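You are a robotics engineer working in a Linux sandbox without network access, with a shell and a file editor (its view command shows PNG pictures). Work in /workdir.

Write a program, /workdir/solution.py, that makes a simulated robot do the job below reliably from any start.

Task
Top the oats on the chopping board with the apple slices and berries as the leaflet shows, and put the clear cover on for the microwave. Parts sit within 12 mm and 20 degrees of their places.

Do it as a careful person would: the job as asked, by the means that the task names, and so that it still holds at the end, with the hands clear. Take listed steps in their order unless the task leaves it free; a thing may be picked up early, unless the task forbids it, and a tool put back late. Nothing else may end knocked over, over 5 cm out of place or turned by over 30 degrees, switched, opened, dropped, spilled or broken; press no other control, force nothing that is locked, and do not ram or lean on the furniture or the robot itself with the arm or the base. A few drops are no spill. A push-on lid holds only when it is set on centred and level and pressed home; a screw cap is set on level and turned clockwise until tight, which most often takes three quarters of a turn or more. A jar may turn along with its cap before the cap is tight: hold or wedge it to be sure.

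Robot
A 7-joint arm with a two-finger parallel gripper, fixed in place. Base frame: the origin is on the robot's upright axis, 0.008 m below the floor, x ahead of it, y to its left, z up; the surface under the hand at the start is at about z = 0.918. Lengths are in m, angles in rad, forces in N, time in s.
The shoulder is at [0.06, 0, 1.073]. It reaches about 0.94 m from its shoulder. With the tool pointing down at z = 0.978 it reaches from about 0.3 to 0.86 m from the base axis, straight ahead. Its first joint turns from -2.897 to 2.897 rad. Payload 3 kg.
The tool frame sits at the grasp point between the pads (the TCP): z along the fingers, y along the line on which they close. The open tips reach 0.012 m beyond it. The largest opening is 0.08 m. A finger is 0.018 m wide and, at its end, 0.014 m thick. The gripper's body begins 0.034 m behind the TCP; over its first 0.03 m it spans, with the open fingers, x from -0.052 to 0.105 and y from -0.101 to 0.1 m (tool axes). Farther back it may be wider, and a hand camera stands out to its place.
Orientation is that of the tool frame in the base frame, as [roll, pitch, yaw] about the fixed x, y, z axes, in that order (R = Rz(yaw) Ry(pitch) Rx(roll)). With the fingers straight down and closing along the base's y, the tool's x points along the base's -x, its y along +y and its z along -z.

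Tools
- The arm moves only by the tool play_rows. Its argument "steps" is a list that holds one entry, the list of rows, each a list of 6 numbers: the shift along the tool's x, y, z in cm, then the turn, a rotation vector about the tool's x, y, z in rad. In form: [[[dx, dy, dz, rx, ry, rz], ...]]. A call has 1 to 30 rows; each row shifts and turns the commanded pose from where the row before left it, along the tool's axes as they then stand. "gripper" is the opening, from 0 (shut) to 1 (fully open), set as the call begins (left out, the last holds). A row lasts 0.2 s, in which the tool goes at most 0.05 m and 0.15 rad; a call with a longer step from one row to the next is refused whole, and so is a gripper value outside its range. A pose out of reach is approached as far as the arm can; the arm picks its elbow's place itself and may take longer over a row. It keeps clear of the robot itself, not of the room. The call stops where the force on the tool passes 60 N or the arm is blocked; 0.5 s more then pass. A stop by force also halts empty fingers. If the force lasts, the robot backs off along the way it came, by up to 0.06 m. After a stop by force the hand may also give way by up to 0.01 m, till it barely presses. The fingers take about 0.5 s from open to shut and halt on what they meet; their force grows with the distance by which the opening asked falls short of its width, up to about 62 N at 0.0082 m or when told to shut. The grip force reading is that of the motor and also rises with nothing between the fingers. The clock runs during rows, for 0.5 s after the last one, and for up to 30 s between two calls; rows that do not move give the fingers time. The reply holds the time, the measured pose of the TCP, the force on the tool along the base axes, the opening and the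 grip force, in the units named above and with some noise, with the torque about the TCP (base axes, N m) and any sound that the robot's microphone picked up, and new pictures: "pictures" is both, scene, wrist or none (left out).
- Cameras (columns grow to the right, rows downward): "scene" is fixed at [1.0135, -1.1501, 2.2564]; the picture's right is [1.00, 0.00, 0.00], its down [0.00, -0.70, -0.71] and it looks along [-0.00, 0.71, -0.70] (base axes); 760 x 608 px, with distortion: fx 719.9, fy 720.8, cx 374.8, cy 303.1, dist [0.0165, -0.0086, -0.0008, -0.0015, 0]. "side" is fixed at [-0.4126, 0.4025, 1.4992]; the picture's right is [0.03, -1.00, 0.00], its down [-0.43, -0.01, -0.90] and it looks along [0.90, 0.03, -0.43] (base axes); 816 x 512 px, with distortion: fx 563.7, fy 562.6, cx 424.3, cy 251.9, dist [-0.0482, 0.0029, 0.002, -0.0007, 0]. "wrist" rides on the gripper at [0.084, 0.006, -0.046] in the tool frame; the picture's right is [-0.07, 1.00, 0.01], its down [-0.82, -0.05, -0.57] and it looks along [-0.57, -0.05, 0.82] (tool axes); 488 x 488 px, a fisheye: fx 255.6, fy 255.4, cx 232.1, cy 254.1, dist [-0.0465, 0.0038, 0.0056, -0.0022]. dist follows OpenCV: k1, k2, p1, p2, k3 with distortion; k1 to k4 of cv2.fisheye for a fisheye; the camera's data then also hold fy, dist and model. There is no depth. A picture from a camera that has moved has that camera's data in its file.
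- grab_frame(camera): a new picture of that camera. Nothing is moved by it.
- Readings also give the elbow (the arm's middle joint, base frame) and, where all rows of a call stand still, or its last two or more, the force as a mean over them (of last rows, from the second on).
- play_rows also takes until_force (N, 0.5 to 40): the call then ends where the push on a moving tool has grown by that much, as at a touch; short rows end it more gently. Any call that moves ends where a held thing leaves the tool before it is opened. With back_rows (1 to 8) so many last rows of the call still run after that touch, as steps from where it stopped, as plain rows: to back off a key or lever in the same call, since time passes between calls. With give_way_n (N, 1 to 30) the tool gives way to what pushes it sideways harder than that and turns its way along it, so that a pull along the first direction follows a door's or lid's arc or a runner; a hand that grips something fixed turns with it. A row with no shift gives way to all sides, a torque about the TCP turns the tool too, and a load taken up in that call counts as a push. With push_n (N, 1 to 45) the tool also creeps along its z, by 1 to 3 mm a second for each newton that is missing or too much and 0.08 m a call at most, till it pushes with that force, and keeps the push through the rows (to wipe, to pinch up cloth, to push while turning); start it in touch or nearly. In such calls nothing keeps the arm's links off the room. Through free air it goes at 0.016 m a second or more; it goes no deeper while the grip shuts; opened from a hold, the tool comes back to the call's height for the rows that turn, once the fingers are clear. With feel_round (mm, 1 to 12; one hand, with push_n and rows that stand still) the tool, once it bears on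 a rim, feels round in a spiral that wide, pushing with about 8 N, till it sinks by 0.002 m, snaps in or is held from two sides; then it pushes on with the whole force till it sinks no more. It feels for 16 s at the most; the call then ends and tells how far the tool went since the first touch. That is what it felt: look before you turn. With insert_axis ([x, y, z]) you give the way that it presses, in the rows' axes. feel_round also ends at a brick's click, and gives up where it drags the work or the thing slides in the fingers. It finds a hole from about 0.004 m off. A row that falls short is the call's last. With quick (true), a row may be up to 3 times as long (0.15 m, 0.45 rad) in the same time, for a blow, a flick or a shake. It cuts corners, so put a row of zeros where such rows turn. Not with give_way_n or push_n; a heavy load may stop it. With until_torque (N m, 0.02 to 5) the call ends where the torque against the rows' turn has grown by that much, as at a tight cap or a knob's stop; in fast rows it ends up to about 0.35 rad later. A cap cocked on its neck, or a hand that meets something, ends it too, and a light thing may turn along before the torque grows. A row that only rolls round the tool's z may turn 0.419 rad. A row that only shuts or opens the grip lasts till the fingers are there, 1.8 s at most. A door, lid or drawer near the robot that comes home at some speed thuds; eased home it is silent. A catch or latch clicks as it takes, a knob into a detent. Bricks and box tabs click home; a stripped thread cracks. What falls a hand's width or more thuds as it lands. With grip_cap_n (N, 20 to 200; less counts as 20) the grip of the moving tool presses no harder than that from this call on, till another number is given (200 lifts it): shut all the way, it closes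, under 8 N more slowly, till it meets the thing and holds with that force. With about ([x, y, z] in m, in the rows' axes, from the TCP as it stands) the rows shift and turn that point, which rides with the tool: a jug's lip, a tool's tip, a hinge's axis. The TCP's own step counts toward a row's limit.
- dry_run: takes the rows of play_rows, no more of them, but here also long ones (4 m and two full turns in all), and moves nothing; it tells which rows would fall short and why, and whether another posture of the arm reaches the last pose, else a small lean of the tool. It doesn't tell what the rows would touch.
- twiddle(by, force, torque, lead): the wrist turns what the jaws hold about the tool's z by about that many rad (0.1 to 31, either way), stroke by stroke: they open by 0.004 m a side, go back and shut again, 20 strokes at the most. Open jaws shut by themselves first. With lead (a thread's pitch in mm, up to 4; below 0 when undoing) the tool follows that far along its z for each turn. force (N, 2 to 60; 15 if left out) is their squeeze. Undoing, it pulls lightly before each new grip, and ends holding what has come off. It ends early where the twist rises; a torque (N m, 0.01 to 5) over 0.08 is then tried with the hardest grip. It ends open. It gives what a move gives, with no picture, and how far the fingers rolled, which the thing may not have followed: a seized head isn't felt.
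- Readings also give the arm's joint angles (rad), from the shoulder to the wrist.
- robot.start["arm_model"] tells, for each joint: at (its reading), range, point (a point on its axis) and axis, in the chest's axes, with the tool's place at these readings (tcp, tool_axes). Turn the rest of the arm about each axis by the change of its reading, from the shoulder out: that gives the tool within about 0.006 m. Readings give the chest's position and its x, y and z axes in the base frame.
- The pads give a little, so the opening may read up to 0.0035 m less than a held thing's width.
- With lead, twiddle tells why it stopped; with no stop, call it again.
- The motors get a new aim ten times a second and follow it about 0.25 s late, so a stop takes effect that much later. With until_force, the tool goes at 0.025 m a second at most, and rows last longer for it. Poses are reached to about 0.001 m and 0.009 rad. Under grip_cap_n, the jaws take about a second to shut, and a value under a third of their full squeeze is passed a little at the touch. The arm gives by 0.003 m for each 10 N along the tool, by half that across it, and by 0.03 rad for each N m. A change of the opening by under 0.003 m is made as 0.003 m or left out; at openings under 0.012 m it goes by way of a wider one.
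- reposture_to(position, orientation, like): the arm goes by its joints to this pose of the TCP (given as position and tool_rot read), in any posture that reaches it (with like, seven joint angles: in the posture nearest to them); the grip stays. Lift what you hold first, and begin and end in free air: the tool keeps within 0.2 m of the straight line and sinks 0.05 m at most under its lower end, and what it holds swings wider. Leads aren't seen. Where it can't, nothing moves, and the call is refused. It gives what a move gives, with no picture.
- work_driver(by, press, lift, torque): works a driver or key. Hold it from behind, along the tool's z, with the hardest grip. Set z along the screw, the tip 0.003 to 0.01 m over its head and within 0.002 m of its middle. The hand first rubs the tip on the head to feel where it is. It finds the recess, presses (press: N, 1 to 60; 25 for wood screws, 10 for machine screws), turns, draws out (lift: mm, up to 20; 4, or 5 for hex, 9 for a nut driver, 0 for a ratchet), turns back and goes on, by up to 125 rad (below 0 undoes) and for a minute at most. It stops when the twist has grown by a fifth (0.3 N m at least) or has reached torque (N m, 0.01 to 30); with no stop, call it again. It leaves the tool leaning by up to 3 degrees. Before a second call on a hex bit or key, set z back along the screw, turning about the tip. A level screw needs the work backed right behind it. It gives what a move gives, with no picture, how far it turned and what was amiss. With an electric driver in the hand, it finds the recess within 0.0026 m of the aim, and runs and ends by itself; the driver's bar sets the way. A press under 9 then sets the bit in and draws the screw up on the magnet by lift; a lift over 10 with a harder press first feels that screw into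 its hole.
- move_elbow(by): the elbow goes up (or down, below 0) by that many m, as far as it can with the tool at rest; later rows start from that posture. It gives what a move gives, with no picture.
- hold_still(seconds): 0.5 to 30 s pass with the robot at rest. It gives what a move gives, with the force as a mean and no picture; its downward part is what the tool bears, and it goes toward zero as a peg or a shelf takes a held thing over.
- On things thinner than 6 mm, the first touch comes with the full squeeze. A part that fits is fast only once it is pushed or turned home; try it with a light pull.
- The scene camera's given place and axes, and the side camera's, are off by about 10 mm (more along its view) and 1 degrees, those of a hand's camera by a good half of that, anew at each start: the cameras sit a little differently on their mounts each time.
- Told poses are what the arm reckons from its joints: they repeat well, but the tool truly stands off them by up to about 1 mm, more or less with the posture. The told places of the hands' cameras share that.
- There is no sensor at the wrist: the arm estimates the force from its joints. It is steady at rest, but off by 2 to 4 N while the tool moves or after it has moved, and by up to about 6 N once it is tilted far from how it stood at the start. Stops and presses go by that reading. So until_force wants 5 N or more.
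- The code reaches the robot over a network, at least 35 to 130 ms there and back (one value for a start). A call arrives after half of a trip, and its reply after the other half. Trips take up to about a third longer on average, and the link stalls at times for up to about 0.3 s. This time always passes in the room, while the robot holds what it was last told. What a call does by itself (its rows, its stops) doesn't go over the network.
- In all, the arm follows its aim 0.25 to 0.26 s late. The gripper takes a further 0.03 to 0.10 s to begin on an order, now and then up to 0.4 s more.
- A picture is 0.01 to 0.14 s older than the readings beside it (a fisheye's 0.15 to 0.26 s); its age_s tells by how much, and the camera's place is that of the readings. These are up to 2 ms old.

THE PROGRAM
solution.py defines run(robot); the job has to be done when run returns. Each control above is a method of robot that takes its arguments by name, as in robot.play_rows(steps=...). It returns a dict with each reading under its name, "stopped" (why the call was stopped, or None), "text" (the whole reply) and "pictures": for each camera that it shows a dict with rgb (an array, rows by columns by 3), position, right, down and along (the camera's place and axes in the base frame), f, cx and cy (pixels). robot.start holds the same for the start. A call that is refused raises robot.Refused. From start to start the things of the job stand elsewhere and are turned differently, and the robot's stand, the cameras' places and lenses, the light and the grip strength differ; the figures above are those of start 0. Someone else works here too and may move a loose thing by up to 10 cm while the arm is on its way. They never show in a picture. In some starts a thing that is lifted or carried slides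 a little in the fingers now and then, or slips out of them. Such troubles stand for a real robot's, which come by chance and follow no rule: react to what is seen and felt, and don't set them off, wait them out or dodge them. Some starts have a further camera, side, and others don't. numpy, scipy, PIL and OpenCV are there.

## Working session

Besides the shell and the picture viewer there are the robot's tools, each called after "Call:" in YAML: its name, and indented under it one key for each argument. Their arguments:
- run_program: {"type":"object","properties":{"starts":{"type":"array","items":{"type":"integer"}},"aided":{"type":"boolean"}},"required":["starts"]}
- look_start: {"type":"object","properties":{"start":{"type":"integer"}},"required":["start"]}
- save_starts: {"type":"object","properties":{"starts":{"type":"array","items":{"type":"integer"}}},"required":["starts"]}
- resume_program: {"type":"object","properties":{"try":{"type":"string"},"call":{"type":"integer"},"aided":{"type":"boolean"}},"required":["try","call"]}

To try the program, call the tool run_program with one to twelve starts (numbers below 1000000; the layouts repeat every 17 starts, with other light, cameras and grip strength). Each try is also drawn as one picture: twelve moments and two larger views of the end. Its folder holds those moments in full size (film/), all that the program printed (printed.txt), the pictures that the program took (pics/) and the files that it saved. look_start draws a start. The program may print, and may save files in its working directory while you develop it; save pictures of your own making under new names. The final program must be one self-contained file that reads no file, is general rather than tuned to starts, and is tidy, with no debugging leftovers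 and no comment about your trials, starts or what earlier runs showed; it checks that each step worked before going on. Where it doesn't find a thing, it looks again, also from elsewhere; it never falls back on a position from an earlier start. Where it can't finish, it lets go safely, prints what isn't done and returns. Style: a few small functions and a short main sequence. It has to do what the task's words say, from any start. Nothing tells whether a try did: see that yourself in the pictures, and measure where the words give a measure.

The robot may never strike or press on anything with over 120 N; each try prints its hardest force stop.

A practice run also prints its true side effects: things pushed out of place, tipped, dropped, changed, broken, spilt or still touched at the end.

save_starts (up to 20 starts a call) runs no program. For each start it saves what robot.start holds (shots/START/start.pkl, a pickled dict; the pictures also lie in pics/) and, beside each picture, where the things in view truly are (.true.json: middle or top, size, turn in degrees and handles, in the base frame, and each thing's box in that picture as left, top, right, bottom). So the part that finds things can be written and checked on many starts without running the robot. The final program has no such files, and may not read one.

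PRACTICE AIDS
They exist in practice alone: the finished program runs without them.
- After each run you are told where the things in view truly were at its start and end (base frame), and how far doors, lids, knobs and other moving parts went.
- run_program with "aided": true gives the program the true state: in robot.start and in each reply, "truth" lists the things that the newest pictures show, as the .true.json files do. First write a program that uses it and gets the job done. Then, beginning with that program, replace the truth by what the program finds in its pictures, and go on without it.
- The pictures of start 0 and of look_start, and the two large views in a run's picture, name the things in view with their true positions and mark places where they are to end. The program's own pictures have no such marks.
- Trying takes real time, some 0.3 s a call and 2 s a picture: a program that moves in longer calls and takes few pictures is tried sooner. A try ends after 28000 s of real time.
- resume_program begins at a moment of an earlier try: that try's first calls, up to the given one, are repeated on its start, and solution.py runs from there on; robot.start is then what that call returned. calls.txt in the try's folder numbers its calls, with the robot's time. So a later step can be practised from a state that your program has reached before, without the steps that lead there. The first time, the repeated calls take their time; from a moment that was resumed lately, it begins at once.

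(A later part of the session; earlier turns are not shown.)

```bash
cd /workdir && cat src/e_room.py src/f_arm.py src/g_kitchen.py
```

```text
# ---------------------------------------------------------------- counter

def commonest(values, width):
    values = np.sort(values)
    counts = np.searchsorted(values, values + width) - np.searchsorted(values, values - width)
    return np.median(values[abs(values - values[counts.argmax()]) < width])


def find_leaflet(points):
    """Among points over the counter: the way its reader faces, the middle of its foot, its slope."""
    def on_plane(ahead, slope):
        feet = points @ (direction(ahead) - slope * UP)
        return points[abs(feet - commonest(feet, 0.004)) < 0.004]

    def misses(plane):
        return sheet @ (direction(plane[0]) - plane[1] * UP) - plane[2]

    planes = itertools.product(np.arange(-np.pi, np.pi, 0.02), np.arange(0.3, 0.8, 0.03))
    guess = max(planes, key=lambda plane: len(on_plane(*plane)))
    sheet = on_plane(*guess)
    ahead, slope, foot = least_squares(misses, [*guess, 0]).x
    left = direction(ahead + np.pi / 2)
    return ahead, foot * direction(ahead) + np.percentile(sheet @ left, [1, 99]).mean() * left, slope


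def agreement(views, grid):
    """How well the pictures agree that the surface lies at these points."""
    grey = [view.colours(grid).mean(-1) for view in views]
    detail = [g - blur(g, 1.6) for g in grey]
    detail = np.array([d / np.sqrt(blur(d * d, 2) + 1e-4) for d in detail])
    count = np.isfinite(detail).sum(0)
    pairs = np.nansum(detail, 0) ** 2 - np.nansum(detail ** 2, 0)
    return blur(pairs / (count * (count - 1) + 4), 2)


class Counter:
    """What stands still: the counter's top, the board, the leaflet and other kitchen things."""

    HALF, CELL = np.array([0.56, 0.36]), 0.002

    def __init__(self, views, board):
        points = calibrate(views)
        self.z = commonest(points[:, 2], 0.002)
        board, _ = fit_board(views, np.r_[board[:2], self.z + BOARD_THICKNESS, board[3:]], (0.015, 0.005, 0.002))
        self.board, self.board_yaw, self.board_half = board[:3], board[3], board[4:]
        points = points - self.z * UP
        raised = points[(abs(points[:, 2] - 0.16) < 0.13) & (span(points - self.board) < 0.6)]
        self.ahead, self.leaflet_foot, self.leaflet_slope = find_leaflet(raised)
        self.cells = self.grid(*self.HALF, self.CELL) - BOARD_THICKNESS * UP
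        self.bare, self.heights = self.sweep(views)
        self.clutter = self.heights

    def grid(self, half_x, half_y, cell):
        return level_grid(self.board, self.board_yaw, half_x, half_y, cell)

    def from_board(self, points):
        return ((points - self.board) @ turn(self.board_yaw * UP))[..., :2]

    def inset(self, points):
        """How far inside the board's edge these points are."""
        return (self.board_half - abs(self.from_board(points))).min(-1)

    def support(self, points):
        return self.z + BOARD_THICKNESS * (self.inset(points) > -0.005)

    def off_leaflet(self, points):
        """The points' distance from the leaflet's stand."""
        x, y, z = np.moveaxis((points - self.leaflet_foot - self.z * UP) @ turn(self.ahead * UP), -1, 0)
        before = (z * self.leaflet_slope - x) / np.hypot(1, self.leaflet_slope)
        return np.max([before, x - 0.25, abs(y) - 0.25, z - 0.29], 0)

    def read(self, chart, points):
        index = np.rint((self.from_board(points) + self.HALF) / self.CELL).astype(int)
        return chart[index[..., 1].clip(0, chart.shape[0] - 1), index[..., 0].clip(0, chart.shape[1] - 1)]

    def sweep(self, views):
        """Maps of where the counter is bare, and of the heights of what stands off the board."""
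        rises = np.arange(0, 0.09, 0.004)
        scores = np.array([agreement(views, self.cells + rise * UP) for rise in rises])
        bare = blur(scores[0], 1.5)
        solid = (scores.max(0) > 0.25) & (bare < 0.25) & (self.inset(self.cells) < -0.03)
        return bare, ndimage.grey_closing(ndimage.grey_opening(rises[scores.argmax(0)] * solid, 3), 7)

    def chart(self, known):
        """Keep as clutter the heights that belong neither to the leaflet nor to a known thing."""
        strange = [span(self.cells - thing.place) > thing.kind.radius + 0.012 for thing in known]
        strange.append(self.off_leaflet(self.cells) > 0)
        self.clutter = ndimage.grey_dilation(self.heights * np.all(strange, 0), 5)

    def spots(self, margin, cell):
        """Where something may stand, on the board and round it."""
        spots = self.grid(*self.board_half + margin, cell).reshape(-1, 3)
        spots[:, 2] = self.support(spots)
        return spots[(self.off_leaflet(spots) > -0.01) & (self.read(self.bare, spots) < 0.4)]

    def leeway(self, points):
        """The level distance from the leaflet and the clutter."""
        free = (self.clutter < 0.01) & (self.off_leaflet(self.cells) > 0)
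        return self.read(ndimage.distance_transform_edt(free), points) * self.CELL

    def rooms(self, points):
        """As Thing.room, for the counter's top, the board, the leaflet and the clutter."""
        height, clutter = points[..., 2] - self.z, self.read(self.clutter, points)
        return [height / 0.002,
                np.maximum(-self.inset(points) / 0.004, (height - BOARD_THICKNESS) / 0.002),
                (self.off_leaflet(points) + 0.001) / (0.007 + 0.07 * abs(height)),
                np.where(clutter > 0.02, (height - clutter) / 0.025, 1)]


# ---------------------------------------------------------------- arm

class Mishap(Exception):
    """Something is not as expected, and it is time for a new look."""


@dataclass
class Pose:
    place: np.ndarray
    axes: np.ndarray

    def moved(self, shift):
        return Pose(self.place + shift, self.axes)

    def at_height(self, z):
        return self.moved((z - self.place[2]) * UP)

    @property
    def lifted(self):
        return self.moved(0.02 * UP)

    @property
    def hover(self):
        return self.lifted.moved(-0.065 * self.axes[:, 2])


def tool_axes(heading, pitch=0.0, roll=0.0):
    """Fingers down with the camera toward heading; pitch raises the camera's side."""
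    return Rotation.from_euler("ZYX", [heading, -pitch, np.pi + roll]).as_matrix()


def wrist_turn(pose):
    """The tool's heading, counted from the way to the shoulder within the last joint's range."""
    heading = np.arctan2(pose.axes[1, 0] + pose.axes[0, 1], pose.axes[0, 0] - pose.axes[1, 1])
    return wrap(heading - bearing(SHOULDER - pose.place), -0.75 * np.pi)


def strain(pose):
    """0 for an easy pose, growing toward the ends of the arm's reach and of its wrist's turn."""
    along = pose.axes[:, 2]
    flange = pose.place - 0.207 * along - SHOULDER
    reach = np.hypot(flange @ along, np.linalg.norm(np.cross(flange, along)) - 0.088)
    excess = np.maximum([(reach - 0.67) / 0.046, (abs(wrist_turn(pose) - np.pi / 4) - 2.4) / 0.35], 0)
    return np.inf if excess.max() > 1 else 0.3 * (excess ** 2).sum()


def path(stops, step=0.045, turn_step=0.13):
    """Poses along straight lines through the stops; the wrist turns the way its joint allows."""
    poses = stops[:1]
    for ends in zip(stops, stops[1:]):
        headings = [wrist_turn(end) + bearing(end.place - SHOULDER) + np.pi for end in ends]
        start, end = (np.r_[end.place, Rotation.from_matrix(end.axes @ tool_axes(heading).T).as_rotvec(), heading]
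                      for end, heading in zip(ends, headings))
        shift, tilt, twist = map(np.linalg.norm, np.split(end - start, [3, 6]))
        count = int(max(shift / step, (tilt + twist) / turn_step)) + 1
        poses += [Pose(x[:3], turn(x[3:6]) @ tool_axes(x[6])) for x in np.linspace(start, end, count + 1)[1:]]
    return poses


def rows_along(poses):
    return [np.r_[100 * (b.place - a.place) @ a.axes, Rotation.from_matrix(a.axes.T @ b.axes).as_rotvec()].tolist()
            for a, b in zip(poses, poses[1:])]


def block(*ranges):
    return np.array(list(itertools.product(*(np.linspace(*r) for r in ranges)))) / 1000


FINGER = np.r_[block((-9, 9, 5), (0, 14, 4), (2, 12, 2)), block((-9, 9, 2), (0, 26, 3), (-28, -10, 3))]
BODY = np.r_[block((-22, 22, 4), (-101, 101, 15), (-34, -34, 1)), block((-32, 32, 2), (-103, 103, 13), (-95, -50, 3)),
             block((-53, -53, 1), (-27, 27, 4), (-88, -45, 3)),
             circle(0.055, -0.14, 12), circle(0.065, -0.2, 12), circle(0.065, -0.28, 12)]
CAMERA = np.r_[block((-55, 12, 6), (-22, 22, 4), (8, 8, 1)), block((30, 30, 1), (-22, 22, 4), (-30, -8, 2))]  # from its lens


class Arm:
    def __init__(self, robot):
        self.robot, self.state = robot, robot.start
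        self.lens = (robot.start["pictures"]["wrist"]["position"] - self.pose.place) @ self.pose.axes

    @property
    def pose(self):
        return Pose(np.array(self.state["position"]), Rotation.from_euler("xyz", self.state["tool_rot"]).as_matrix())

    @property
    def opening(self):
        return self.state["grip_width"]

    @property
    def holds(self):
        return self.state["grasp_force"] > 0.5 and self.opening > 0.001

    def hand(self, opening):
        """Points on the hand, in the tool's axes."""
        finger = FINGER + [0, opening / 2, 0]
        return np.r_[finger, finger * [1, -1, 1], BODY, CAMERA + self.lens]

    def play(self, rows=([0.0] * 6,), **options):
        self.state = self.robot.play_rows(steps=[list(rows)], **options)

    def go(self, *stops, **options):
        """Move through the stops; False if something stopped the arm."""
        for stop in stops:
            for _ in range(5):
                rows = rows_along(path([self.pose, stop]))
                self.play(rows[:30], **options)
                why = self.state["stopped"]
                if why and not ("left the tool" in why and self.holds):
                    return False
                if len(rows) <= 30 and not why:
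                    break
        return True

    def reaches(self, *stops):
        rows = rows_along(path([self.pose, *stops], 0.4, 1.2))
        try:
            return "would fall short" not in self.robot.dry_run(steps=[rows])["text"]
        except self.robot.Refused:
            return False

    def grip(self, opening, force=200):
        self.play(gripper=float(np.clip(opening / 0.08, 0, 1)), grip_cap_n=force)

    def pinch(self, width):
        """Take a soft berry: shut a little further at each try, till it is just felt.

        Only the jaws' shortest stroke, of 0.003 m, ends softly; a shorter one asked is made as that.
        """
        for opening in width - np.arange(0.001, 0.0045, 0.001):
            self.grip(opening + 2 * 0.003)
            for _ in range(2):
                self.grip(self.opening - 0.0024)
            if self.state["grasp_force"] > 0.8:
                break

    def look(self):
        self.play(pictures="wrist")
        return View(self.state["pictures"]["wrist"], self.pose.place, self.pose.axes)

    def with_lens_at(self, place, heading, pitch):
        axes = tool_axes(heading, pitch)
        return Pose(place - axes @ self.lens, axes)


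# ---------------------------------------------------------------- looking and getting about

STOCK = {RASPBERRY: 1, SLICE: 3, BLACKBERRY: 3}
CLEARLY_SEEN = {SLICE: 0.55, SKIN_DOWN: 0.55, SKIN_UP: 0.55, RASPBERRY: 0.5, BLACKBERRY: 0.5, BOWL: 0.42, COVER: 0.4}


def outward(place):
    return bearing(place - SHOULDER) - 0.1


def tightness(room):
    return np.where(room < 0.2, np.inf, np.maximum(1 - room, 0) ** 2)


def withdraw(arm):
    arm.go(arm.pose.at_height(max(NOMINAL_COUNTER + 0.28, arm.pose.place[2])))


def find_board(arm):
    withdraw(arm)
    views = []
    for azimuths in ((0.1, 0.6, 1.1), (1.5, 0.85, 0.35, -0.4), (-0.9, -1.4)):
        for index, azimuth in enumerate(azimuths):
            lens = SHOULDER + 0.42 * direction(azimuth) + 0.25 * UP
            arm.go(arm.with_lens_at(lens, azimuth + np.pi, (0.1, 0.3)[index % 2]))
            views.append(arm.look())
        board, contrast = spot_board(views)
        if contrast > 0.45:
            return board, views
    raise Mishap("the chopping board was not found")


def survey_views(arm, board):
    """Pictures from along the board's near side, back along its far side and over its middle."""
    back = wrap(board[3] + np.pi / 2, bearing(board) - np.pi / 2)
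    back -= np.pi * (back > bearing(board) + np.pi / 2)
    stations = [(right, -0.15, back + np.pi, pitch) for right, pitch in ((-0.26, 0.5), (-0.085, 0), (0.085, 0.5), (0.26, 0))]
    stations += [(right, 0.12, None, 0.6) for right in (0.28, 0.14, 0, -0.14, -0.28)]
    stations += [(-0.1, 0, back - np.pi / 2, 0.2), (0.2, 0, back + np.pi, 0.1)]
    views = []
    for right, far, heading, pitch in stations:
        right += RNG.uniform(-0.02, 0.02)
        lens = board[:3] + right * direction(back - np.pi / 2) + far * direction(back) + 0.236 * UP
        arm.go(arm.with_lens_at(lens, outward(lens) if heading is None else heading, pitch))
        views.append(arm.look())
    return views


@dataclass
class Memory:
    """What is kept from one survey to the next."""
    undone: list
    false_leads: list = field(default_factory=list)  # places where a thing only seemed to be
    bad_poses: list = field(default_factory=list)  # of the tool, where it was stopped short

    def doubt(self, thing):
        return 0.15 * sum(span(thing.place - place) < 0.015 for place in self.false_leads)

    def misgiving(self, pose):
        return sum(span(pose.place - bad.place) < 0.015 and abs(pose.axes[:, 1] @ bad.axes[:, 1]) > 0.98
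                   for bad in self.bad_poses)


class Kitchen:
    """What a survey shows of the work place, and the looks and moves that rest on it."""

    def __init__(self, arm, memory):
        self.arm, self.memory = arm, memory
        self.held, self.load = None, np.zeros((0, 3))  # the load is the held thing's hull in the tool's axes
        board, self.views = find_board(arm)
        self.views += survey_views(arm, board)
        self.counter = Counter(self.views, board)
        self.bowl = self.likeliest(search(self.views, BOWL, self.counter.spots(0.14, 0.012), 0.012, 3))[0]
        self.bowl.yaw = self.counter.ahead - np.pi / 2
        over_bowl = [self.bowl.place + disc(0.09, 0.005) - depth * UP for depth in (0.006, 0.025, 0.045)]
        spots = np.concatenate([self.counter.spots(0.16, 0.005), *over_bowl])
        self.cover = self.likeliest(search(self.views, COVER, spots, 0.005, 4))[0]
        self.fruit, self.carried = [], []
        self.counter.chart(self.things)

    @property
    def things(self):
        return [thing for thing in (self.bowl, self.cover, *self.fruit) if thing and thing is not self.held]

    def in_bowl(self, thing):
        offset = thing.place - self.bowl.place
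        return thing.kind not in (BOWL, COVER) and span(offset) < BOWL_RADIUS and offset[2] > -0.03

    def beside_bowl(self, thing):
        return thing in self.fruit and not self.in_bowl(thing)

    def crowding(self, poses, points, but=()):
        """For each pose, the cost of coming so near to things with these points of the tool."""
        points = np.array([pose.place + points @ pose.axes.T for pose in poses])
        rooms = self.counter.rooms(points) + [thing.room(points) for thing in self.things if thing not in but]
        return tightness(np.min(rooms, axis=2)).sum(0)

    def in_free_air(self, poses):
        points = np.r_[self.arm.hand(self.arm.opening), self.load]
        return self.crowding([pose.moved(-0.01 * UP) for pose in poses], points) == 0

    def route(self, start, goal):
        """The stops of the lowest way to the goal that passes over everything."""
        for z in self.counter.z + np.arange(0.11, 0.36, 0.02):
            stops = [pose.at_height(max(z, pose.place[2])) for pose in (start, goal)]
            if self.in_free_air(path(stops, 0.02)).all():
                break
        return [stop for stop, end in zip(stops, (start, goal)) if stop.place[2] > end.place[2] + 0.001] + [goal]

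    def travel(self, goal):
        if not self.arm.go(*self.route(self.arm.pose, goal)):
            raise Mishap(self.arm.state["stopped"])

    def look_round(self, thing):
        """Three pictures from over a thing."""
        views = []
        for shift in circle(0.055, 0.165, 3) @ turn(RNG.uniform(0, 2.1) * UP):
            lens = thing.place + shift
            poses, costs = [], []
            for back, rise, heading, pitch in itertools.product((0, 0.05, 0.1), (0, 0.04, 0.08), range(12), (0.3, 0)):
                place = lens - back * direction(outward(lens)) + rise * UP
                poses.append(self.arm.with_lens_at(place, heading * np.pi / 6, pitch))
                twist = abs(wrist_turn(poses[-1]) - wrist_turn(self.arm.pose))
                costs.append(strain(poses[-1]) + 10 * (back + rise) + 0.1 * twist - 0.3 * pitch)
            self.travel(next((poses[i] for i in np.argsort(costs) if self.in_free_air([poses[i]])), self.arm.pose))
            views.append(self.arm.look())
        return views

    def past_bowl(self, views):
        return [view.without(self.bowl.hull) for view in views]

    def measure(self, views, thing):
        """Fit a thing closely; one that is nearly level on its support is taken to be just that."""
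        floor = self.bowl.place[2] - OATS_DEPTH if self.in_bowl(thing) else self.counter.support(thing.place)
        rest = floor + thing.kind.height
        if not thing.kind.ball:
            thing = fit(views, thing, (0.01, 0.005, 0.003, 0.0015) if thing.kind is BOWL else (0.004, 0.002, 0.001))
            if span(thing.lean) > (0.07 if thing.kind is BOWL else 0.2) or abs(thing.place[2] - rest) > 0.006:
                return thing
        level = Thing(thing.kind, np.r_[thing.place[:2], rest], thing.yaw)
        return fit(views, level, (0.002, 0.0015), free=False)

    def likeliest(self, leads):
        leads = [replace(lead, quality=lead.quality - self.memory.doubt(lead)) for lead in leads]
        return sorted(leads, key=quality, reverse=True)

    def find_fruit(self, views, spots, wanted, allowance=0.0):
        """Up to the wanted number of each kind of fruit on these spots."""
        found = []
        for kind, count in wanted.items():
            for lead in self.likeliest(search(views, kind, spots, 0.005, count + 4)) if count else []:
                if count and lead.quality > CLEARLY_SEEN[lead.kind] - allowance and apart(lead, found):
                    found.append(lead)
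                    count -= 1
        return found

    def take_stock(self):
        """Find the fruit in the bowl, then the rest of it."""
        self.inspect_bowl()
        spots = self.counter.spots(0.2, 0.005)
        spots = spots[(span(spots - self.bowl.place) > 0.06) & (span(spots - self.cover.place) > COVER_RADIUS)]
        names = [fruit.kind.name for fruit in self.fruit]
        missing = {kind: count - names.count(kind.name) for kind, count in STOCK.items()}
        self.fruit += self.find_fruit(self.past_bowl(self.views), spots, missing, 0.15)
        self.counter.chart(self.things)

    def inspect(self, thing):
        """Measure a thing from close by; returns the pictures."""
        views = self.look_round(thing)
        kind = SLICE if thing.kind in SLICES else thing.kind
        radius, cell = {BOWL: (0.12, 0.008), COVER: (0.12, 0.004)}.get(kind, (0.025, 0.004))
        spots = thing.place - kind.height * UP + disc(radius, cell)
        clear = self.past_bowl(views) if self.beside_bowl(thing) else views
        leads = search(clear, kind, spots, cell, 1 + kind.ball)
        seen = self.measure(clear, min(leads, key=lambda lead: 5 * span(lead.place - thing.place) - lead.quality))
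        if seen.quality < CLEARLY_SEEN[seen.kind]:
            self.memory.false_leads.append(thing.place)
            raise Mishap(f"the {kind.name} is not where it was seen")
        far_off = span(seen.place - thing.place) > 0.03
        vars(thing).update(vars(seen), yaw=seen.yaw if kind is SLICE else thing.yaw)
        return self.inspect(thing) if far_off else views

    def inspect_bowl(self):
        """Measure the bowl and the fruit in it."""
        self.fruit = [fruit for fruit in self.fruit if not self.in_bowl(fruit)]
        views = self.inspect(self.bowl)
        self.bowl.yaw = bowl_turn(views, self.bowl)
        spots = self.bowl.place + (disc(0.06, 0.004) - OATS_DEPTH * UP) @ self.bowl.axes.T
        self.fruit += [self.measure(views, lead) for lead in self.find_fruit(views, spots, STOCK)]

    def glance(self, thing):
        """Whether one picture from here shows the thing still in its place."""
        views = [self.arm.look()]
        if self.beside_bowl(thing):
            views = self.past_bowl(views)
        seen = fit(views, thing, (0.002, 0.0015), free=False)
        return seen.quality > 0.2 and span(seen.place - thing.place) < (0.008 if thing.kind is BOWL else 0.005)
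```

```bash
cd /workdir && cat src/h_handle.py src/i_job.py; cat dev.py mk.sh lib.py lg.py ev.py
```

```text
# ---------------------------------------------------------------- handling

ALL_ROUND = np.arange(24) * np.pi / 12
# Heading, width and cost: across a slice, or by its ends, square or askew.
SLICE_GRIPS = [(half + heading, width, cost) for half in (0, np.pi) for heading, width, cost in
               ((0, 0.018, 0), (np.pi / 2, 0.046, 0), (1.25, 0.044, 0.4), (1.89, 0.044, 0.4), (1.0, 0.041, 1), (2.14, 0.041, 1))]


@dataclass
class Grasp:
    pose: Pose
    width: float  # of the thing between the pads
    slack: float  # how much wider the jaws come in
    cost: float

    @property
    def opening(self):
        return self.width + self.slack


@dataclass
class Goal:
    place: np.ndarray
    axes: np.ndarray
    cost: float = 0.0


def ways_to_take(thing):
    kind = thing.kind
    if kind is COVER:
        for heading in ALL_ROUND:
            yield Grasp(Pose(thing.place - 0.005 * UP, thing.axes @ tool_axes(heading)), 0.028, 0.02, 0)
    elif kind is BOWL:
        for angle, side in itertools.product(ALL_ROUND, (1, -1)):
            rim = thing.axes @ (0.0735 * direction(angle) + 0.002 * UP)
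            pose = Pose(thing.place + rim, thing.axes @ tool_axes(angle + side * np.pi / 2, 0, 0.2 * side))
            yield Grasp(pose, 0.004, 0.018, 0)
    else:
        grips = [(heading, 2 * kind.radius, 0) for heading in ALL_ROUND] if kind.ball else SLICE_GRIPS
        lifts = (0.004, 0.0065) if kind.ball else (0.007, 0.01, 0.013)
        asides = (0, -0.0035, 0.0035, -0.006, 0.006)
        for (heading, width, awkward), pitch in itertools.product(grips, np.arange(-3, 7) * 0.15):
            axes = thing.axes @ tool_axes(heading, pitch)
            corner = 0.009 * abs(np.sin(pitch)) + 0.012 * (np.cos(pitch) - 1)
            for lift, aside, slack in itertools.product(lifts, asides, (0.013, 0.006)):
                cost = awkward + 0.4 * abs(pitch) + 60 * (lift - lifts[0]) + (aside / 0.0075) ** 2 + 0.3 * (slack < 0.01)
                yield Grasp(Pose(thing.place + (lift + corner) * UP + aside * axes[:, 0], axes), width, slack, cost)


def pose_costs(kitchen, poses, opening, but):
    """What it costs to go down to each of these poses; the things in but do not count."""
    costs = np.array([strain(pose) + strain(pose.hover) / 2 + kitchen.memory.misgiving(pose) for pose in poses])
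    for share in (0, 0.4, 0.7):
        possible = np.flatnonzero(np.isfinite(costs))
        if len(possible):
            on_the_way = [poses[i].moved(share * (poses[i].hover.place - poses[i].place)) for i in possible]
            costs[possible] += kitchen.crowding(on_the_way, kitchen.arm.hand(opening), but)
    return costs


def ranked_grasps(kitchen, thing, but=()):
    grasps = list(ways_to_take(thing))
    for opening in {grasp.opening for grasp in grasps}:
        alike = [grasp for grasp in grasps if grasp.opening == opening]
        for grasp, cost in zip(alike, pose_costs(kitchen, [grasp.pose for grasp in alike], opening, [thing, *but])):
            grasp.cost += cost + 0.01 * abs(wrist_turn(grasp.pose) - np.pi / 4)
    return sorted((grasp for grasp in grasps if np.isfinite(grasp.cost)), key=lambda grasp: grasp.cost)


def ranked_releases(kitchen, thing, grasp, goals):
    """(cost, tool pose) of the best few ways to set down the grasped thing at one of the goals."""
    in_tool = (thing.place - grasp.pose.place) @ grasp.pose.axes
    holds = [(thing.axes.T @ grasp.pose.axes, 0)]
    if thing.kind.ball and span(grasp.pose.axes[:, 2]) > 0.1:
        holds.append((tool_axes(0), 1))
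    options = [(goal.cost + cost, Pose(goal.place - goal.axes @ axes @ in_tool, goal.axes @ axes))
               for axes, cost in holds for goal in goals]
    costs = pose_costs(kitchen, [pose for _, pose in options], grasp.width + 0.003, [thing])
    costs += [cost + 0.01 * abs(wrist_turn(pose) - wrist_turn(grasp.pose)) for cost, pose in options]
    return [(costs[i], options[i][1]) for i in np.argsort(costs)[:3] if np.isfinite(costs[i])]


def plan(kitchen, thing, grasps, goals):
    """The best of the ranked grasps, with its release, that is within the arm's reach; or None."""
    options, tried = [], []
    for grasp in grasps:
        if len(options) > 8 and grasp.cost + min(goal.cost for goal in goals) > min(option[0] for option in options):
            break
        in_tool = np.round([UP, thing.place - grasp.pose.place] @ grasp.pose.axes, 4).tolist()
        if not thing.kind.ball or tried.count(in_tool) < 2:
            tried.append(in_tool)
            options += [(grasp.cost + cost, grasp, pose) for cost, pose in ranked_releases(kitchen, thing, grasp, goals)]
    for _, grasp, release in sorted(options, key=lambda option: option[0])[:20]:
        if kitchen.arm.reaches(grasp.pose.hover, grasp.pose, grasp.pose.hover, release.hover, release):
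            return grasp, release
    return None


def descend(arm, pose, force=7):
    """Go down to a pose gently; returns how far above it the hand was stopped."""
    arm.go(pose.lifted, pose, until_force=force)
    return np.linalg.norm(arm.pose.place - pose.place)


def back_off(kitchen, opening):
    arm = kitchen.arm
    arm.grip(opening)
    kitchen.held, kitchen.load = None, np.zeros((0, 3))
    arm.go(arm.pose.lifted, arm.pose.hover)


def take(kitchen, thing, grasp):
    arm, opening = kitchen.arm, grasp.opening
    arm.grip(opening)
    kitchen.travel(grasp.pose.hover)
    if not kitchen.glance(thing):
        raise Mishap(f"the {thing.kind.name} is no longer where it was")
    if descend(arm, grasp.pose) < 0.003:
        if thing.kind.ball:
            arm.pinch(grasp.width)
        else:
            arm.grip(0, 60 if thing.kind is BOWL else 20)
    if not arm.holds or abs(arm.opening - grasp.width) > 0.006:
        back_off(kitchen, opening)
        kitchen.memory.bad_poses.append(grasp.pose)
        raise Mishap(f"the {thing.kind.name} was not gripped")
    kitchen.held, kitchen.load = thing, (thing.hull - arm.pose.place) @ arm.pose.axes


def set_down(kitchen, thing, grasp, release, goals):
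    """Bring the held thing to its place; where that fails, measure the bowl again and replan."""
    arm, bowl = kitchen.arm, kitchen.bowl
    for _ in range(4):
        kitchen.travel(release.hover)
        elsewhere = span(release.place - bowl.place) > BOWL_RADIUS
        if elsewhere or kitchen.glance(bowl):
            if descend(arm, release) > 0.008 and arm.holds:
                kitchen.memory.bad_poses.append(release)
            elif elsewhere or thing.kind is COVER or kitchen.glance(bowl):
                return
            arm.go(arm.pose.lifted, release.hover)
        kitchen.inspect_bowl()
        _, release = (ranked_releases(kitchen, thing, grasp, goals()) or [(0, grasp.pose)])[0]
    raise Mishap(f"the {thing.kind.name} could not be set down")


def carry(kitchen, thing, goals):
    """Move a thing to one of the goals(); False if the hand has no way to do that."""
    planned = plan(kitchen, thing, ranked_grasps(kitchen, thing), goals())
    if not planned:
        return False
    (grasp, release), arm = planned, kitchen.arm
    kitchen.carried.append(thing)
    try:
        take(kitchen, thing, grasp)
        if not arm.go(grasp.pose.lifted, grasp.pose.hover):
            raise Mishap(arm.state["stopped"])
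        set_down(kitchen, thing, grasp, release, goals)
    except Mishap:
        if arm.holds:
            kitchen.travel(grasp.pose.hover)
            descend(arm, grasp.pose)
        raise
    finally:
        if kitchen.held:
            thing.place = arm.pose.place + arm.pose.axes @ grasp.pose.axes.T @ (thing.place - grasp.pose.place)
            back_off(kitchen, grasp.width + (0.003 if thing.kind.ball else 0.007))
    return True


def free_goals(kitchen, thing, least_cost=0.0):
    """Roomy places on the board, for a slice to be laid flat or a thing to be out of the way."""
    counter, kind = kitchen.counter, thing.kind
    spots = counter.grid(*counter.board_half - max(0.035, 0.8 * kind.radius), 0.01).reshape(-1, 3)
    others = [other for other in kitchen.things if other is not thing and not kitchen.in_bowl(other)]
    gaps = np.array([counter.leeway(spots)] + [span(spots - other.place) - other.kind.radius for other in others])
    costs = 3 * tightness((gaps - kind.radius + 0.01) / 0.09).sum(0) + span(spots - thing.place)
    costs += least_cost - costs.min()
    rolls = {-1.5: 0, 1.5: 0, -1.15: 0.3, 1.15: 0.3, 0: 2} if kind in (SKIN_DOWN, SKIN_UP) else {0: 0}
    goals = []
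    for _ in range(3):
        best = costs.argmin()
        for yaw, roll in itertools.product(ALL_ROUND[::3], rolls):
            place = spots[best] + (kind.height + (0.003 if roll else 0.001)) * UP
            goals.append(Goal(place, turn(yaw * UP) @ turn([roll, 0, 0]), costs[best] + rolls[roll]))
        costs[span(spots - spots[best]) < 0.05] = np.inf
    return goals


def set_aside(kitchen, thing):
    return carry(kitchen, thing, lambda: free_goals(kitchen, thing))


def bowl_goal(kitchen, urgent=None):
    """A better place for the bowl, if it does not stand firmly or keeps the hand from some fruit."""
    counter, bowl = kitchen.counter, kitchen.bowl
    loose = [thing for thing in kitchen.things if thing is not bowl and not kitchen.in_bowl(thing)]
    spots = counter.grid(*counter.board_half - 0.03, 0.015).reshape(-1, 3) + BOWL_HEIGHT * UP
    spots = np.r_[[bowl.place], spots[span(spots - bowl.place) < 0.13]]
    costs = 1.2 + 1.5 * any(map(kitchen.in_bowl, kitchen.fruit)) + 15 * span(spots - bowl.place) + 30 * np.maximum(0.045 - counter.inset(spots), 0)
    costs[0] = 9 * (span(bowl.lean) > 0 or counter.inset(bowl.place) < 0.02)
    for thing in loose:
        nearest = span(np.linspace(np.broadcast_to(bowl.place, spots.shape), spots, 8) - thing.place).min(0)
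        costs[nearest < min(0.07 + thing.kind.radius, nearest[0])] = np.inf
        if thing.kind is not COVER:
            grasps = ranked_grasps(kitchen, thing, [bowl, *kitchen.fruit])
            grasps = grasps[::len(grasps) // 150 + 1]
            costs += [min(grasp_cost_beside(kitchen.arm, grasps, Thing(BOWL, spot)), 20 if thing is urgent else 4)
                      for spot in spots]
    return Goal(spots[costs.argmin()], turn(bowl.yaw * UP)) if costs.argmin() else None


def grasp_cost_beside(arm, grasps, bowl):
    least = np.inf
    for grasp in itertools.takewhile(lambda grasp: grasp.cost < least, grasps):
        room = bowl.room(grasp.pose.place + arm.hand(grasp.opening) @ grasp.pose.axes.T).min()
        least = min(least, grasp.cost + 1.5 * tightness(room))
    return least


def slide_bowl(kitchen, goal):
    """Slide the bowl by its rim; to get it over the board's edge, its leading side is raised."""
    arm, bowl = kitchen.arm, kitchen.bowl
    way = (goal.place - bowl.place) * [1, 1, 0]
    grasps, rise = ranked_grasps(kitchen, bowl), 0.002
    if kitchen.counter.inset(bowl.place) < 0:
        rise = 0.016
        grasps = [grasp for grasp in grasps if (grasp.pose.place - bowl.place) @ way > 0.06 * span(way)]
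    planned = plan(kitchen, bowl, grasps, [goal])
    if not planned:
        return False
    grasp, release = planned
    take(kitchen, bowl, grasp)
    arm.go(release.moved(rise * UP - way), release.moved(rise * UP), until_force=20)
    arm.go(arm.pose.at_height(release.place[2]), until_force=20)
    back_off(kitchen, grasp.opening)
    kitchen.inspect_bowl()
    return True


def clear_way(kitchen, thing):
    """Move the neighbour that keeps the hand from a thing."""
    near = [other for other in kitchen.things if other is not thing and span(other.place - thing.place) < 0.13 + other.kind.radius]
    gains = [min([grasp.cost for grasp in ranked_grasps(kitchen, thing, [other])] + [9 + span(other.place - thing.place) - other.kind.radius])
             for other in near]
    for other in (near[i] for i in np.argsort(gains)):
        if other is kitchen.bowl:
            goal = bowl_goal(kitchen, thing)
            if goal and slide_bowl(kitchen, goal):
                return
        elif kitchen.in_bowl(other) == kitchen.in_bowl(thing):
            kitchen.inspect(other)
            if set_aside(kitchen, other):
                return
    raise Mishap(f"the hand cannot get at the {thing.kind.name}")


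# ---------------------------------------------------------------- the job

# The leaflet's steps: kind, distance from the bowl's middle, and angle in its drawing from above.
# Slices lie along their radius, with the skin to the anticlockwise side.
LEAFLET = [(SLICE, 0.039, 90), (SLICE, 0.039, 210), (SLICE, 0.039, 330), (RASPBERRY, 0.0, 82),
           (BLACKBERRY, 0.044, 150), (BLACKBERRY, 0.044, 270), (BLACKBERRY, 0.044, 30)]
MOST_SURVEYS, MOST_MOVES = 12, 20


def pattern(bowl):
    """The fruit as the leaflet shows it, in the order of its steps."""
    models = []
    for kind, radius, degrees in LEAFLET:
        angle = np.radians(degrees)
        offset = bowl.axes @ (radius * direction(angle) + (kind.height - OATS_DEPTH) * UP)
        models.append(Thing(kind, bowl.place + offset, bowl.yaw + angle, bowl.lean))
    return models


def sits_as(fruit, model):
    turned = not fruit.kind.ball and Rotation.from_matrix(fruit.axes.T @ model.axes).magnitude() > 0.24
    return fruit.kind is model.kind and np.linalg.norm(fruit.place - model.place) < 0.008 and not turned


def topping_goals(model):
    """A fruit's place, or as second best a little off it; slices leave the fingers room in the middle."""
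    if model.kind is SLICE:
        return [Goal(model.place + model.axes @ [0.002, 0, drop], model.axes, 150 * drop) for drop in (0.001, 0.004)]
    shifts = [0.001 * UP, *circle(0.0035, 0.001, 6) @ model.axes.T, 0.012 * UP, 0.015 * UP]
    return [Goal(model.place + shift, turn((model.yaw + yaw) * UP), 100 * span(shift) + 150 * shift[2])
            for yaw, shift in itertools.product(ALL_ROUND, shifts)]


def next_fruit(kitchen, kind):
    """Of the fruit of this kind that is not in place, the one to take next."""
    def reluctance(fruit):
        awkward = min([grasp.cost for grasp in ranked_grasps(kitchen, fruit)] + [3])
        return awkward - fruit.quality - 5 * kitchen.in_bowl(fruit)

    spare = [fruit for fruit in kitchen.fruit if fruit.kind.name == kind.name
             and not any(sits_as(fruit, model) for model in pattern(kitchen.bowl))]
    if not spare:
        raise Mishap(f"no {kind.name} was found")
    return min(spare, key=reluctance)


def serve(kitchen, step):
    """Bring this step's fruit to its place, or to where it can be gripped better."""
    def goals():
        model = pattern(kitchen.bowl)[step]
        return regrips + (topping_goals(model) if fruit.kind is model.kind else [])

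    fruit = next_fruit(kitchen, LEAFLET[step][0])
    if not kitchen.in_bowl(fruit):
        kitchen.inspect(fruit)
    regrips = free_goals(kitchen, fruit, 1.5 + 2 * kitchen.carried.count(fruit))
    if not carry(kitchen, fruit, goals):
        clear_way(kitchen, fruit)
    kitchen.inspect_bowl()


def uncover(kitchen):
    """Take off a cover that has come to lie on the bowl."""
    if span(kitchen.cover.place - kitchen.bowl.place) < 0.1:
        kitchen.inspect(kitchen.cover)
        set_aside(kitchen, kitchen.cover)


def settle_bowl(kitchen):
    for _ in range(2):
        goal = bowl_goal(kitchen)
        if not (goal and slide_bowl(kitchen, goal)):
            break


def top_oats(kitchen):
    for _ in range(MOST_MOVES):
        steps = [step for step, model in enumerate(pattern(kitchen.bowl))
                 if not any(sits_as(fruit, model) for fruit in kitchen.fruit)]
        kitchen.memory.undone = [LEAFLET[step][0] for step in steps] + [COVER]
        if not steps:
            return
        serve(kitchen, steps[0])
    raise Mishap("the fruit does not stay in place")


def put_cover_on(kitchen):
    def goals():
        return [Goal(bowl.place + bowl.axes[:, 2] * COVER_SEAT, bowl.axes @ turn(yaw * UP)) for yaw in ALL_ROUND[::2]]

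    bowl, cover = kitchen.bowl, kitchen.cover
    kitchen.inspect(cover)
    if not carry(kitchen, cover, goals):
        clear_way(kitchen, cover)
    kitchen.inspect(cover)
    miss = cover.place - goals()[0].place
    if span(miss) > 0.005 or abs(miss[2]) > 0.003:
        raise Mishap("the cover does not sit on the bowl")
    kitchen.memory.undone = []


def run(robot):
    arm, memory = Arm(robot), Memory(undone=[kind for kind, _, _ in LEAFLET] + [COVER])
    for _ in range(MOST_SURVEYS):
        try:
            kitchen = Kitchen(arm, memory)
            uncover(kitchen)
            kitchen.take_stock()
            settle_bowl(kitchen)
            top_oats(kitchen)
            put_cover_on(kitchen)
            break
        except (Mishap, robot.Refused) as mishap:
            print(f"Looking again: {mishap}.")
    withdraw(arm)
    undone = ", ".join(kind.name for kind in memory.undone)
    print(f"Not in place: {undone}." if undone else "The oats are topped and covered.")


# ======== development wrapper
import pickle, sys, traceback
_LOG=[]; _T={'truth':[], 'all':[]}
np.set_printoptions(suppress=True,precision=4,linewidth=200)
_N={'bowl':'oat bowl','cover':'microwave cover'}
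def _d(t):
    s=f"{t.kind.name[:5]}{'(skin)' if t.kind is SKIN_DOWN else '(skinup)' if t.kind is SKIN_UP else ''} {t.place.round(4)} y{np.degrees(t.yaw):.0f} l{np.degrees(span(t.lean)):.0f} q{t.quality:.2f}"
    c=[x for x in _T['truth'] if x['name']==_N.get(t.kind.name,t.kind.name)]
    if c:
        x=min(c,key=lambda x:span(x['centre']-t.place)); p=t.place-(t.axes[:,2]*t.kind.height/2 if t.kind in (BOWL,COVER) else 0)
        s+=f" err{((p-x['centre'])*1000).round(1)} tilt{x.get('tilt')}"
    return s
def _p(p):
    e=np.degrees(Rotation.from_matrix(p.axes).as_euler('ZYX')); return f"{p.place.round(4)} h{e[0]:.0f} p{-e[1]:.0f} r{np.degrees(wrap(np.radians(e[2])-np.pi)):.0f} w{np.degrees(wrist_turn(p)):.0f}"
def _wrap(obj,name,after):
    f=getattr(obj,name) if obj else globals()[name]
    def g(*a,**k):
        r=f(*a,**k); after(r,*a,**k); return r
    setattr(obj,name,g) if obj else globals().__setitem__(name,g)
_T['n']=0
def _play(r,arm,rows=None,**k):
    s=arm.state; _T['n']+=1
    if s.get('truth') and 'pictures' in k: _T['truth']=s['truth']
    if s['stopped']: print('  STOP',_T['n'],s['stopped'],s['position'],s['force'],s['grip_width'],s['grasp_force'])
    if 'gripper' in k: print(f"  g{k['gripper']*80:.1f}>{s['grip_width']*1000:.1f}@{s['grasp_force']}",end='')
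_wrap(Arm,'play',_play)
def _look(r,arm):
    _LOG.append(dict(tag=[f.name for f in traceback.extract_stack() if f.name not in('g','_look')][-3:],pic=arm.state['pictures']['wrist'],p=arm.pose.place,R=arm.pose.axes,truth=arm.state.get('truth'),w=arm.opening,n=_T['n'],t=arm.state['time'],f=arm.state['grasp_force']))
_wrap(Arm,'look',_look)
def _reach(r,arm,*s):
    _T['n']+=1
    if not r: print('  unreachable',_p(s[1]),_p(s[-1]))
_wrap(Arm,'reaches',_reach)
_wrap(Kitchen,'measure',lambda r,k,v,t: print(f'\n  m{len(_LOG)}',_d(r),end=''))
_wrap(Kitchen,'take_stock',lambda r,k: print('\nSURVEY',_T['n'],round(k.counter.z,4),round(np.degrees(k.counter.ahead)),*['\n   '+_d(t).split(' err')[0] for t in k.things]))
_fit=fit
def _keep(r,*a,**k): _T['fit']=r
_wrap(None,'fit',_keep)
_wrap(Kitchen,'glance',lambda r,k,t,*a: print(f'\n  glance{len(_LOG)}',r if not isinstance(r,float) else round(r*1000,1),_d(_T['fit']),'grip',k.arm.opening,k.arm.state['grasp_force']))
_wrap(None,'plan',lambda r,k,t,gs,g: print('\nPLAN',_T['n'],'t',k.arm.state['time'],t.kind.name,r and f"{_p(r[0].pose)} wd{r[0].width} sl{r[0].slack} c{r[0].cost:.2f} -> {_p(r[1])}"))
_wrap(None,'descend',lambda r,arm,p,*a: print('  down',((arm.pose.place-p.place)*1000).round(1),arm.state['force'],end=''))
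_run=run
def run(robot):
    out=sys.stdout; sys.stdout=open('log.txt','w')
    try: _run(robot)
    except Exception: traceback.print_exc(file=sys.stdout)
    finally:
        sys.stdout.close(); sys.stdout=out; pickle.dump(dict(L=_LOG,fix=View.mount_error,end=[robot.grab_frame(camera=c).get('truth') for c in ('wrist','scene')]),open('log.pkl','wb'))
    import re
    print(' / '.join(re.findall(r'(?:Looking again|Not in place|Nothing is|The oats are|\w*Error).*',open('log.txt').read()))[-700:])
cd /workdir; if [ "$1" = final ]; then cat src/*.py > solution.py; else cat src/*.py dev.py > solution.py; fi; python3 -c "import solution"; wc -l solution.py
from common import *
import glob,time,sys
exec(''.join(open(f).read() for f in sorted(glob.glob('/workdir/src/*.py'))))
def vs(D,idx):
    return [View(D['L'][i]['pic'],D['L'][i]['p'],D['L'][i]['R']) for i in idx]
np.set_printoptions(suppress=True,precision=3,linewidth=200)
show=lambda M: np.clip(np.nan_to_num(np.exp(M)-8),0,255).astype(np.uint8)
KIND={'apple slice':SLICE,'raspberry':RASPBERRY,'blackberry':BLACKBERRY,'oat bowl':BOWL,'microwave cover':COVER}
def true_thing(t):
    k=KIND[t['name']]; p=np.array(t['centre']); tl=t.get('tilt',0) or 0
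    if k is SLICE and tl>60: k=SKIN_DOWN if tl<150 else SLICE
    if k in (BOWL,COVER): p[2]+=k.height/2
    return Thing(k,p,np.radians(t['yaw']+180*(tl>150))),tl
class FakeArm(Arm):
    def __init__(s): s.state=dict(position=[.4,.4,1.1],tool_rot=[np.pi,0,np.pi],grip_width=.03,grasp_force=0); s.lens=np.array([.09,0,-.045])
    def reaches(s,*a): return True
def fake(s):
    import os
    D=data(s); k=Kitchen.__new__(Kitchen); k.arm=FakeArm(); k.held=None; k.load=np.zeros((0,3)); k.memory=Memory([])
    f=f'/workdir/data/counter{s}.pkl'; k.counter=Counter.__new__(Counter)
    if not os.path.exists(f):
        View.mount_error=np.zeros(6); V=vs(D,range(14)); C=Counter(V,spot_board(V[:3])[0]); pickle.dump(vars(C),open(f,'wb'))
    vars(k.counter).update(pickle.load(open(f,'rb'))); View.mount_error=D['fix']
    T=[true_thing(t)[0] for t in D['S'] if t['name'] in KIND]
    k.bowl=[t for t in T if t.kind is BOWL][0]; k.cover=[t for t in T if t.kind is COVER][0]; k.fruit=[t for t in T if t.kind not in (BOWL,COVER)]
    return k,D
def pp(p):
    e=np.degrees(Rotation.from_matrix(p.axes).as_euler('ZYX')); return f"z{p.place[2]:.4f} h{e[0]:.0f} p{-e[1]:.0f} w{np.degrees(wrist_turn(p)):.0f}"
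def why(k,t):
    best=[]
    for g in ways_to_take(t):
        P=np.array([g.pose.place+u*(g.pose.hover.place-g.pose.place)+k.arm.hand(g.width+g.slack)@g.pose.axes.T for u in (0,.4,.7)]).reshape(1,-1,3)
        r=[x.min() for x in k.counter.rooms(P)+[x.room(P) for x in k.things if x is not t]]; r=np.r_[r[:5],min(r[5:])]
        if np.isfinite(strain(g.pose)+strain(g.pose.hover)): best.append((r.min(),pp(g.pose)[8:],g.width,tuple(np.minimum(r,9).round(1).tolist())))
    lf=-((t.place-k.counter.leaflet_foot)@direction(k.counter.ahead))
    return f"\n      {t.kind.name} r{span(t.place-SHOULDER):.3f} inset{k.counter.inset(t.place):.3f} bowl{span(t.place-k.bowl.place):.3f} leaf{lf:.3f} {max(best)[1:] if best else 'unreach'}\n"
def runlog(run,s):
    D=pickle.load(open(glob.glob(f'/workdir/runs/{run}_start{s}/log.pkl')[0],'rb')); View.mount_error=D['fix']
    S=[];prev=False
    for i,l in enumerate(D['L']):
        on='survey_views' in l['tag']
        if on and not prev: S.append([])
        if on: S[-1].append(i)
        prev=on
    D['surveys']=S; return D
def truth_in(D,idx):
    T={}
    for i in idx:
        for t in D['L'][i]['truth'] or []: T[(t['name'],tuple(np.round(t['centre'],2)))]=t
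    return list(T.values())
"""compact view of a log: hides lines that are as expected"""
import sys,re,glob
d=glob.glob(f'runs/{sys.argv[1]}_start{sys.argv[2]}')[0]
for l in open(d+'/log.txt').read().split('\n'):
    if not l.strip(): continue
    m=re.search(r'q(\S+) err\[(.*?)\]',l)
    if m and 'Look' not in l and 'False' not in l and max(abs(float(x)) for x in m[2].split())<3 and float(m[1])>(.3 if 'glance' in l else .62): continue
    if re.fullmatch(r'(  g\S+)+',l) : continue
    if re.match(r'   \w',l) and ' 0.9[78]' and re.search(r' 0\.9[789]\d* *\]',l) and 'bowl' not in l and 'cover' not in l: continue
    l=re.sub(r'down \[\s*-?0\.\d*\s+-?0\.\d*\s+-?0\.\d*\s*\] \[.*?\]','dn',l)
    l=re.sub(r'; the commanded pose[^\[]*',' ',l).replace('stopped in ','').replace(' r-0','').replace(' r0','').replace(' p-0','').replace(' y0 l0','')
    l=re.sub(r'(\d\.\d{3})\d',r'\1',l); l=re.sub(r' +',' ',l)
    print(l[:260],end='' if l.startswith('PLAN') and 'None' not in l else '\n')
"""judge aided runs from the last truth in their logs"""
import sys,glob,pickle,numpy as np,re
def judge(T,ahead):
    g=lambda n:[t for t in T if t['name']==n]; b=np.array(g('oat bowl')[0]['centre']); out=[]; ok=True
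    for n,r,a,z in [('apple slice',.039,k*120,.0275) for k in range(3)]+[('raspberry',0,0,.03)]+[('blackberry',.044,60+k*120,.0305) for k in range(3)]+[('microwave cover',0,0,.0575)]:
        a+=ahead; p=b+[r*np.cos(np.radians(a)),r*np.sin(np.radians(a)),z]; t=min(g(n) or [dict(centre=b*0,yaw=0)],key=lambda t:np.linalg.norm(t['centre']-p))
        e=np.linalg.norm(t['centre']-p)*1000; y=(t['yaw']-a+180)%360-180 if 'slice' in n else 0; tl=t.get('tilt') or 0
        ok&=e<12 and abs(y)<20 and ('berry' in n or tl<10) and ('cover' not in n or abs(t['centre'][2]-p[2])<.003)
        out.append(f"{n[0]}{e:.0f}"+(f"/{y:.0f}d" if abs(y)>3 else '')+(f"/t{tl}" if tl else ''))
    return ('OK  ' if ok else 'FAIL ')+' '.join(out)
if __name__=='__main__':
  for d in sorted(glob.glob(f'runs/{sys.argv[1]}_*'),key=lambda d:int(re.findall(r'start(\d+)',d)[0])):
    D=pickle.load(open(d+'/log.pkl','rb')); txt=open(d+'/log.txt').read(); T=[t for e in D['end'] for t in e or []]
    for l in D['L'][::-1]:
        have={t['name'] for t in T}; T+=[t for t in l['truth'] or [] if t['name'] not in have]
    print(d[9:],judge(T,[t for t in T if t['name']=='oat bowl'][0]['yaw']+90) if T else '','| pinch',' '.join(re.findall(r'g(?:1\d|2[012])\.\d>(\d+\.\d@(?:[1-9]\d*\.\d))',txt)),'|',''.join(x[0] for x in re.findall(r'PLAN \d+ t \S+ (\w+)',txt.replace('bowl','Obowl'))),'stops',txt.count('STOP'),'unreach',txt.count('unreach'))
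```

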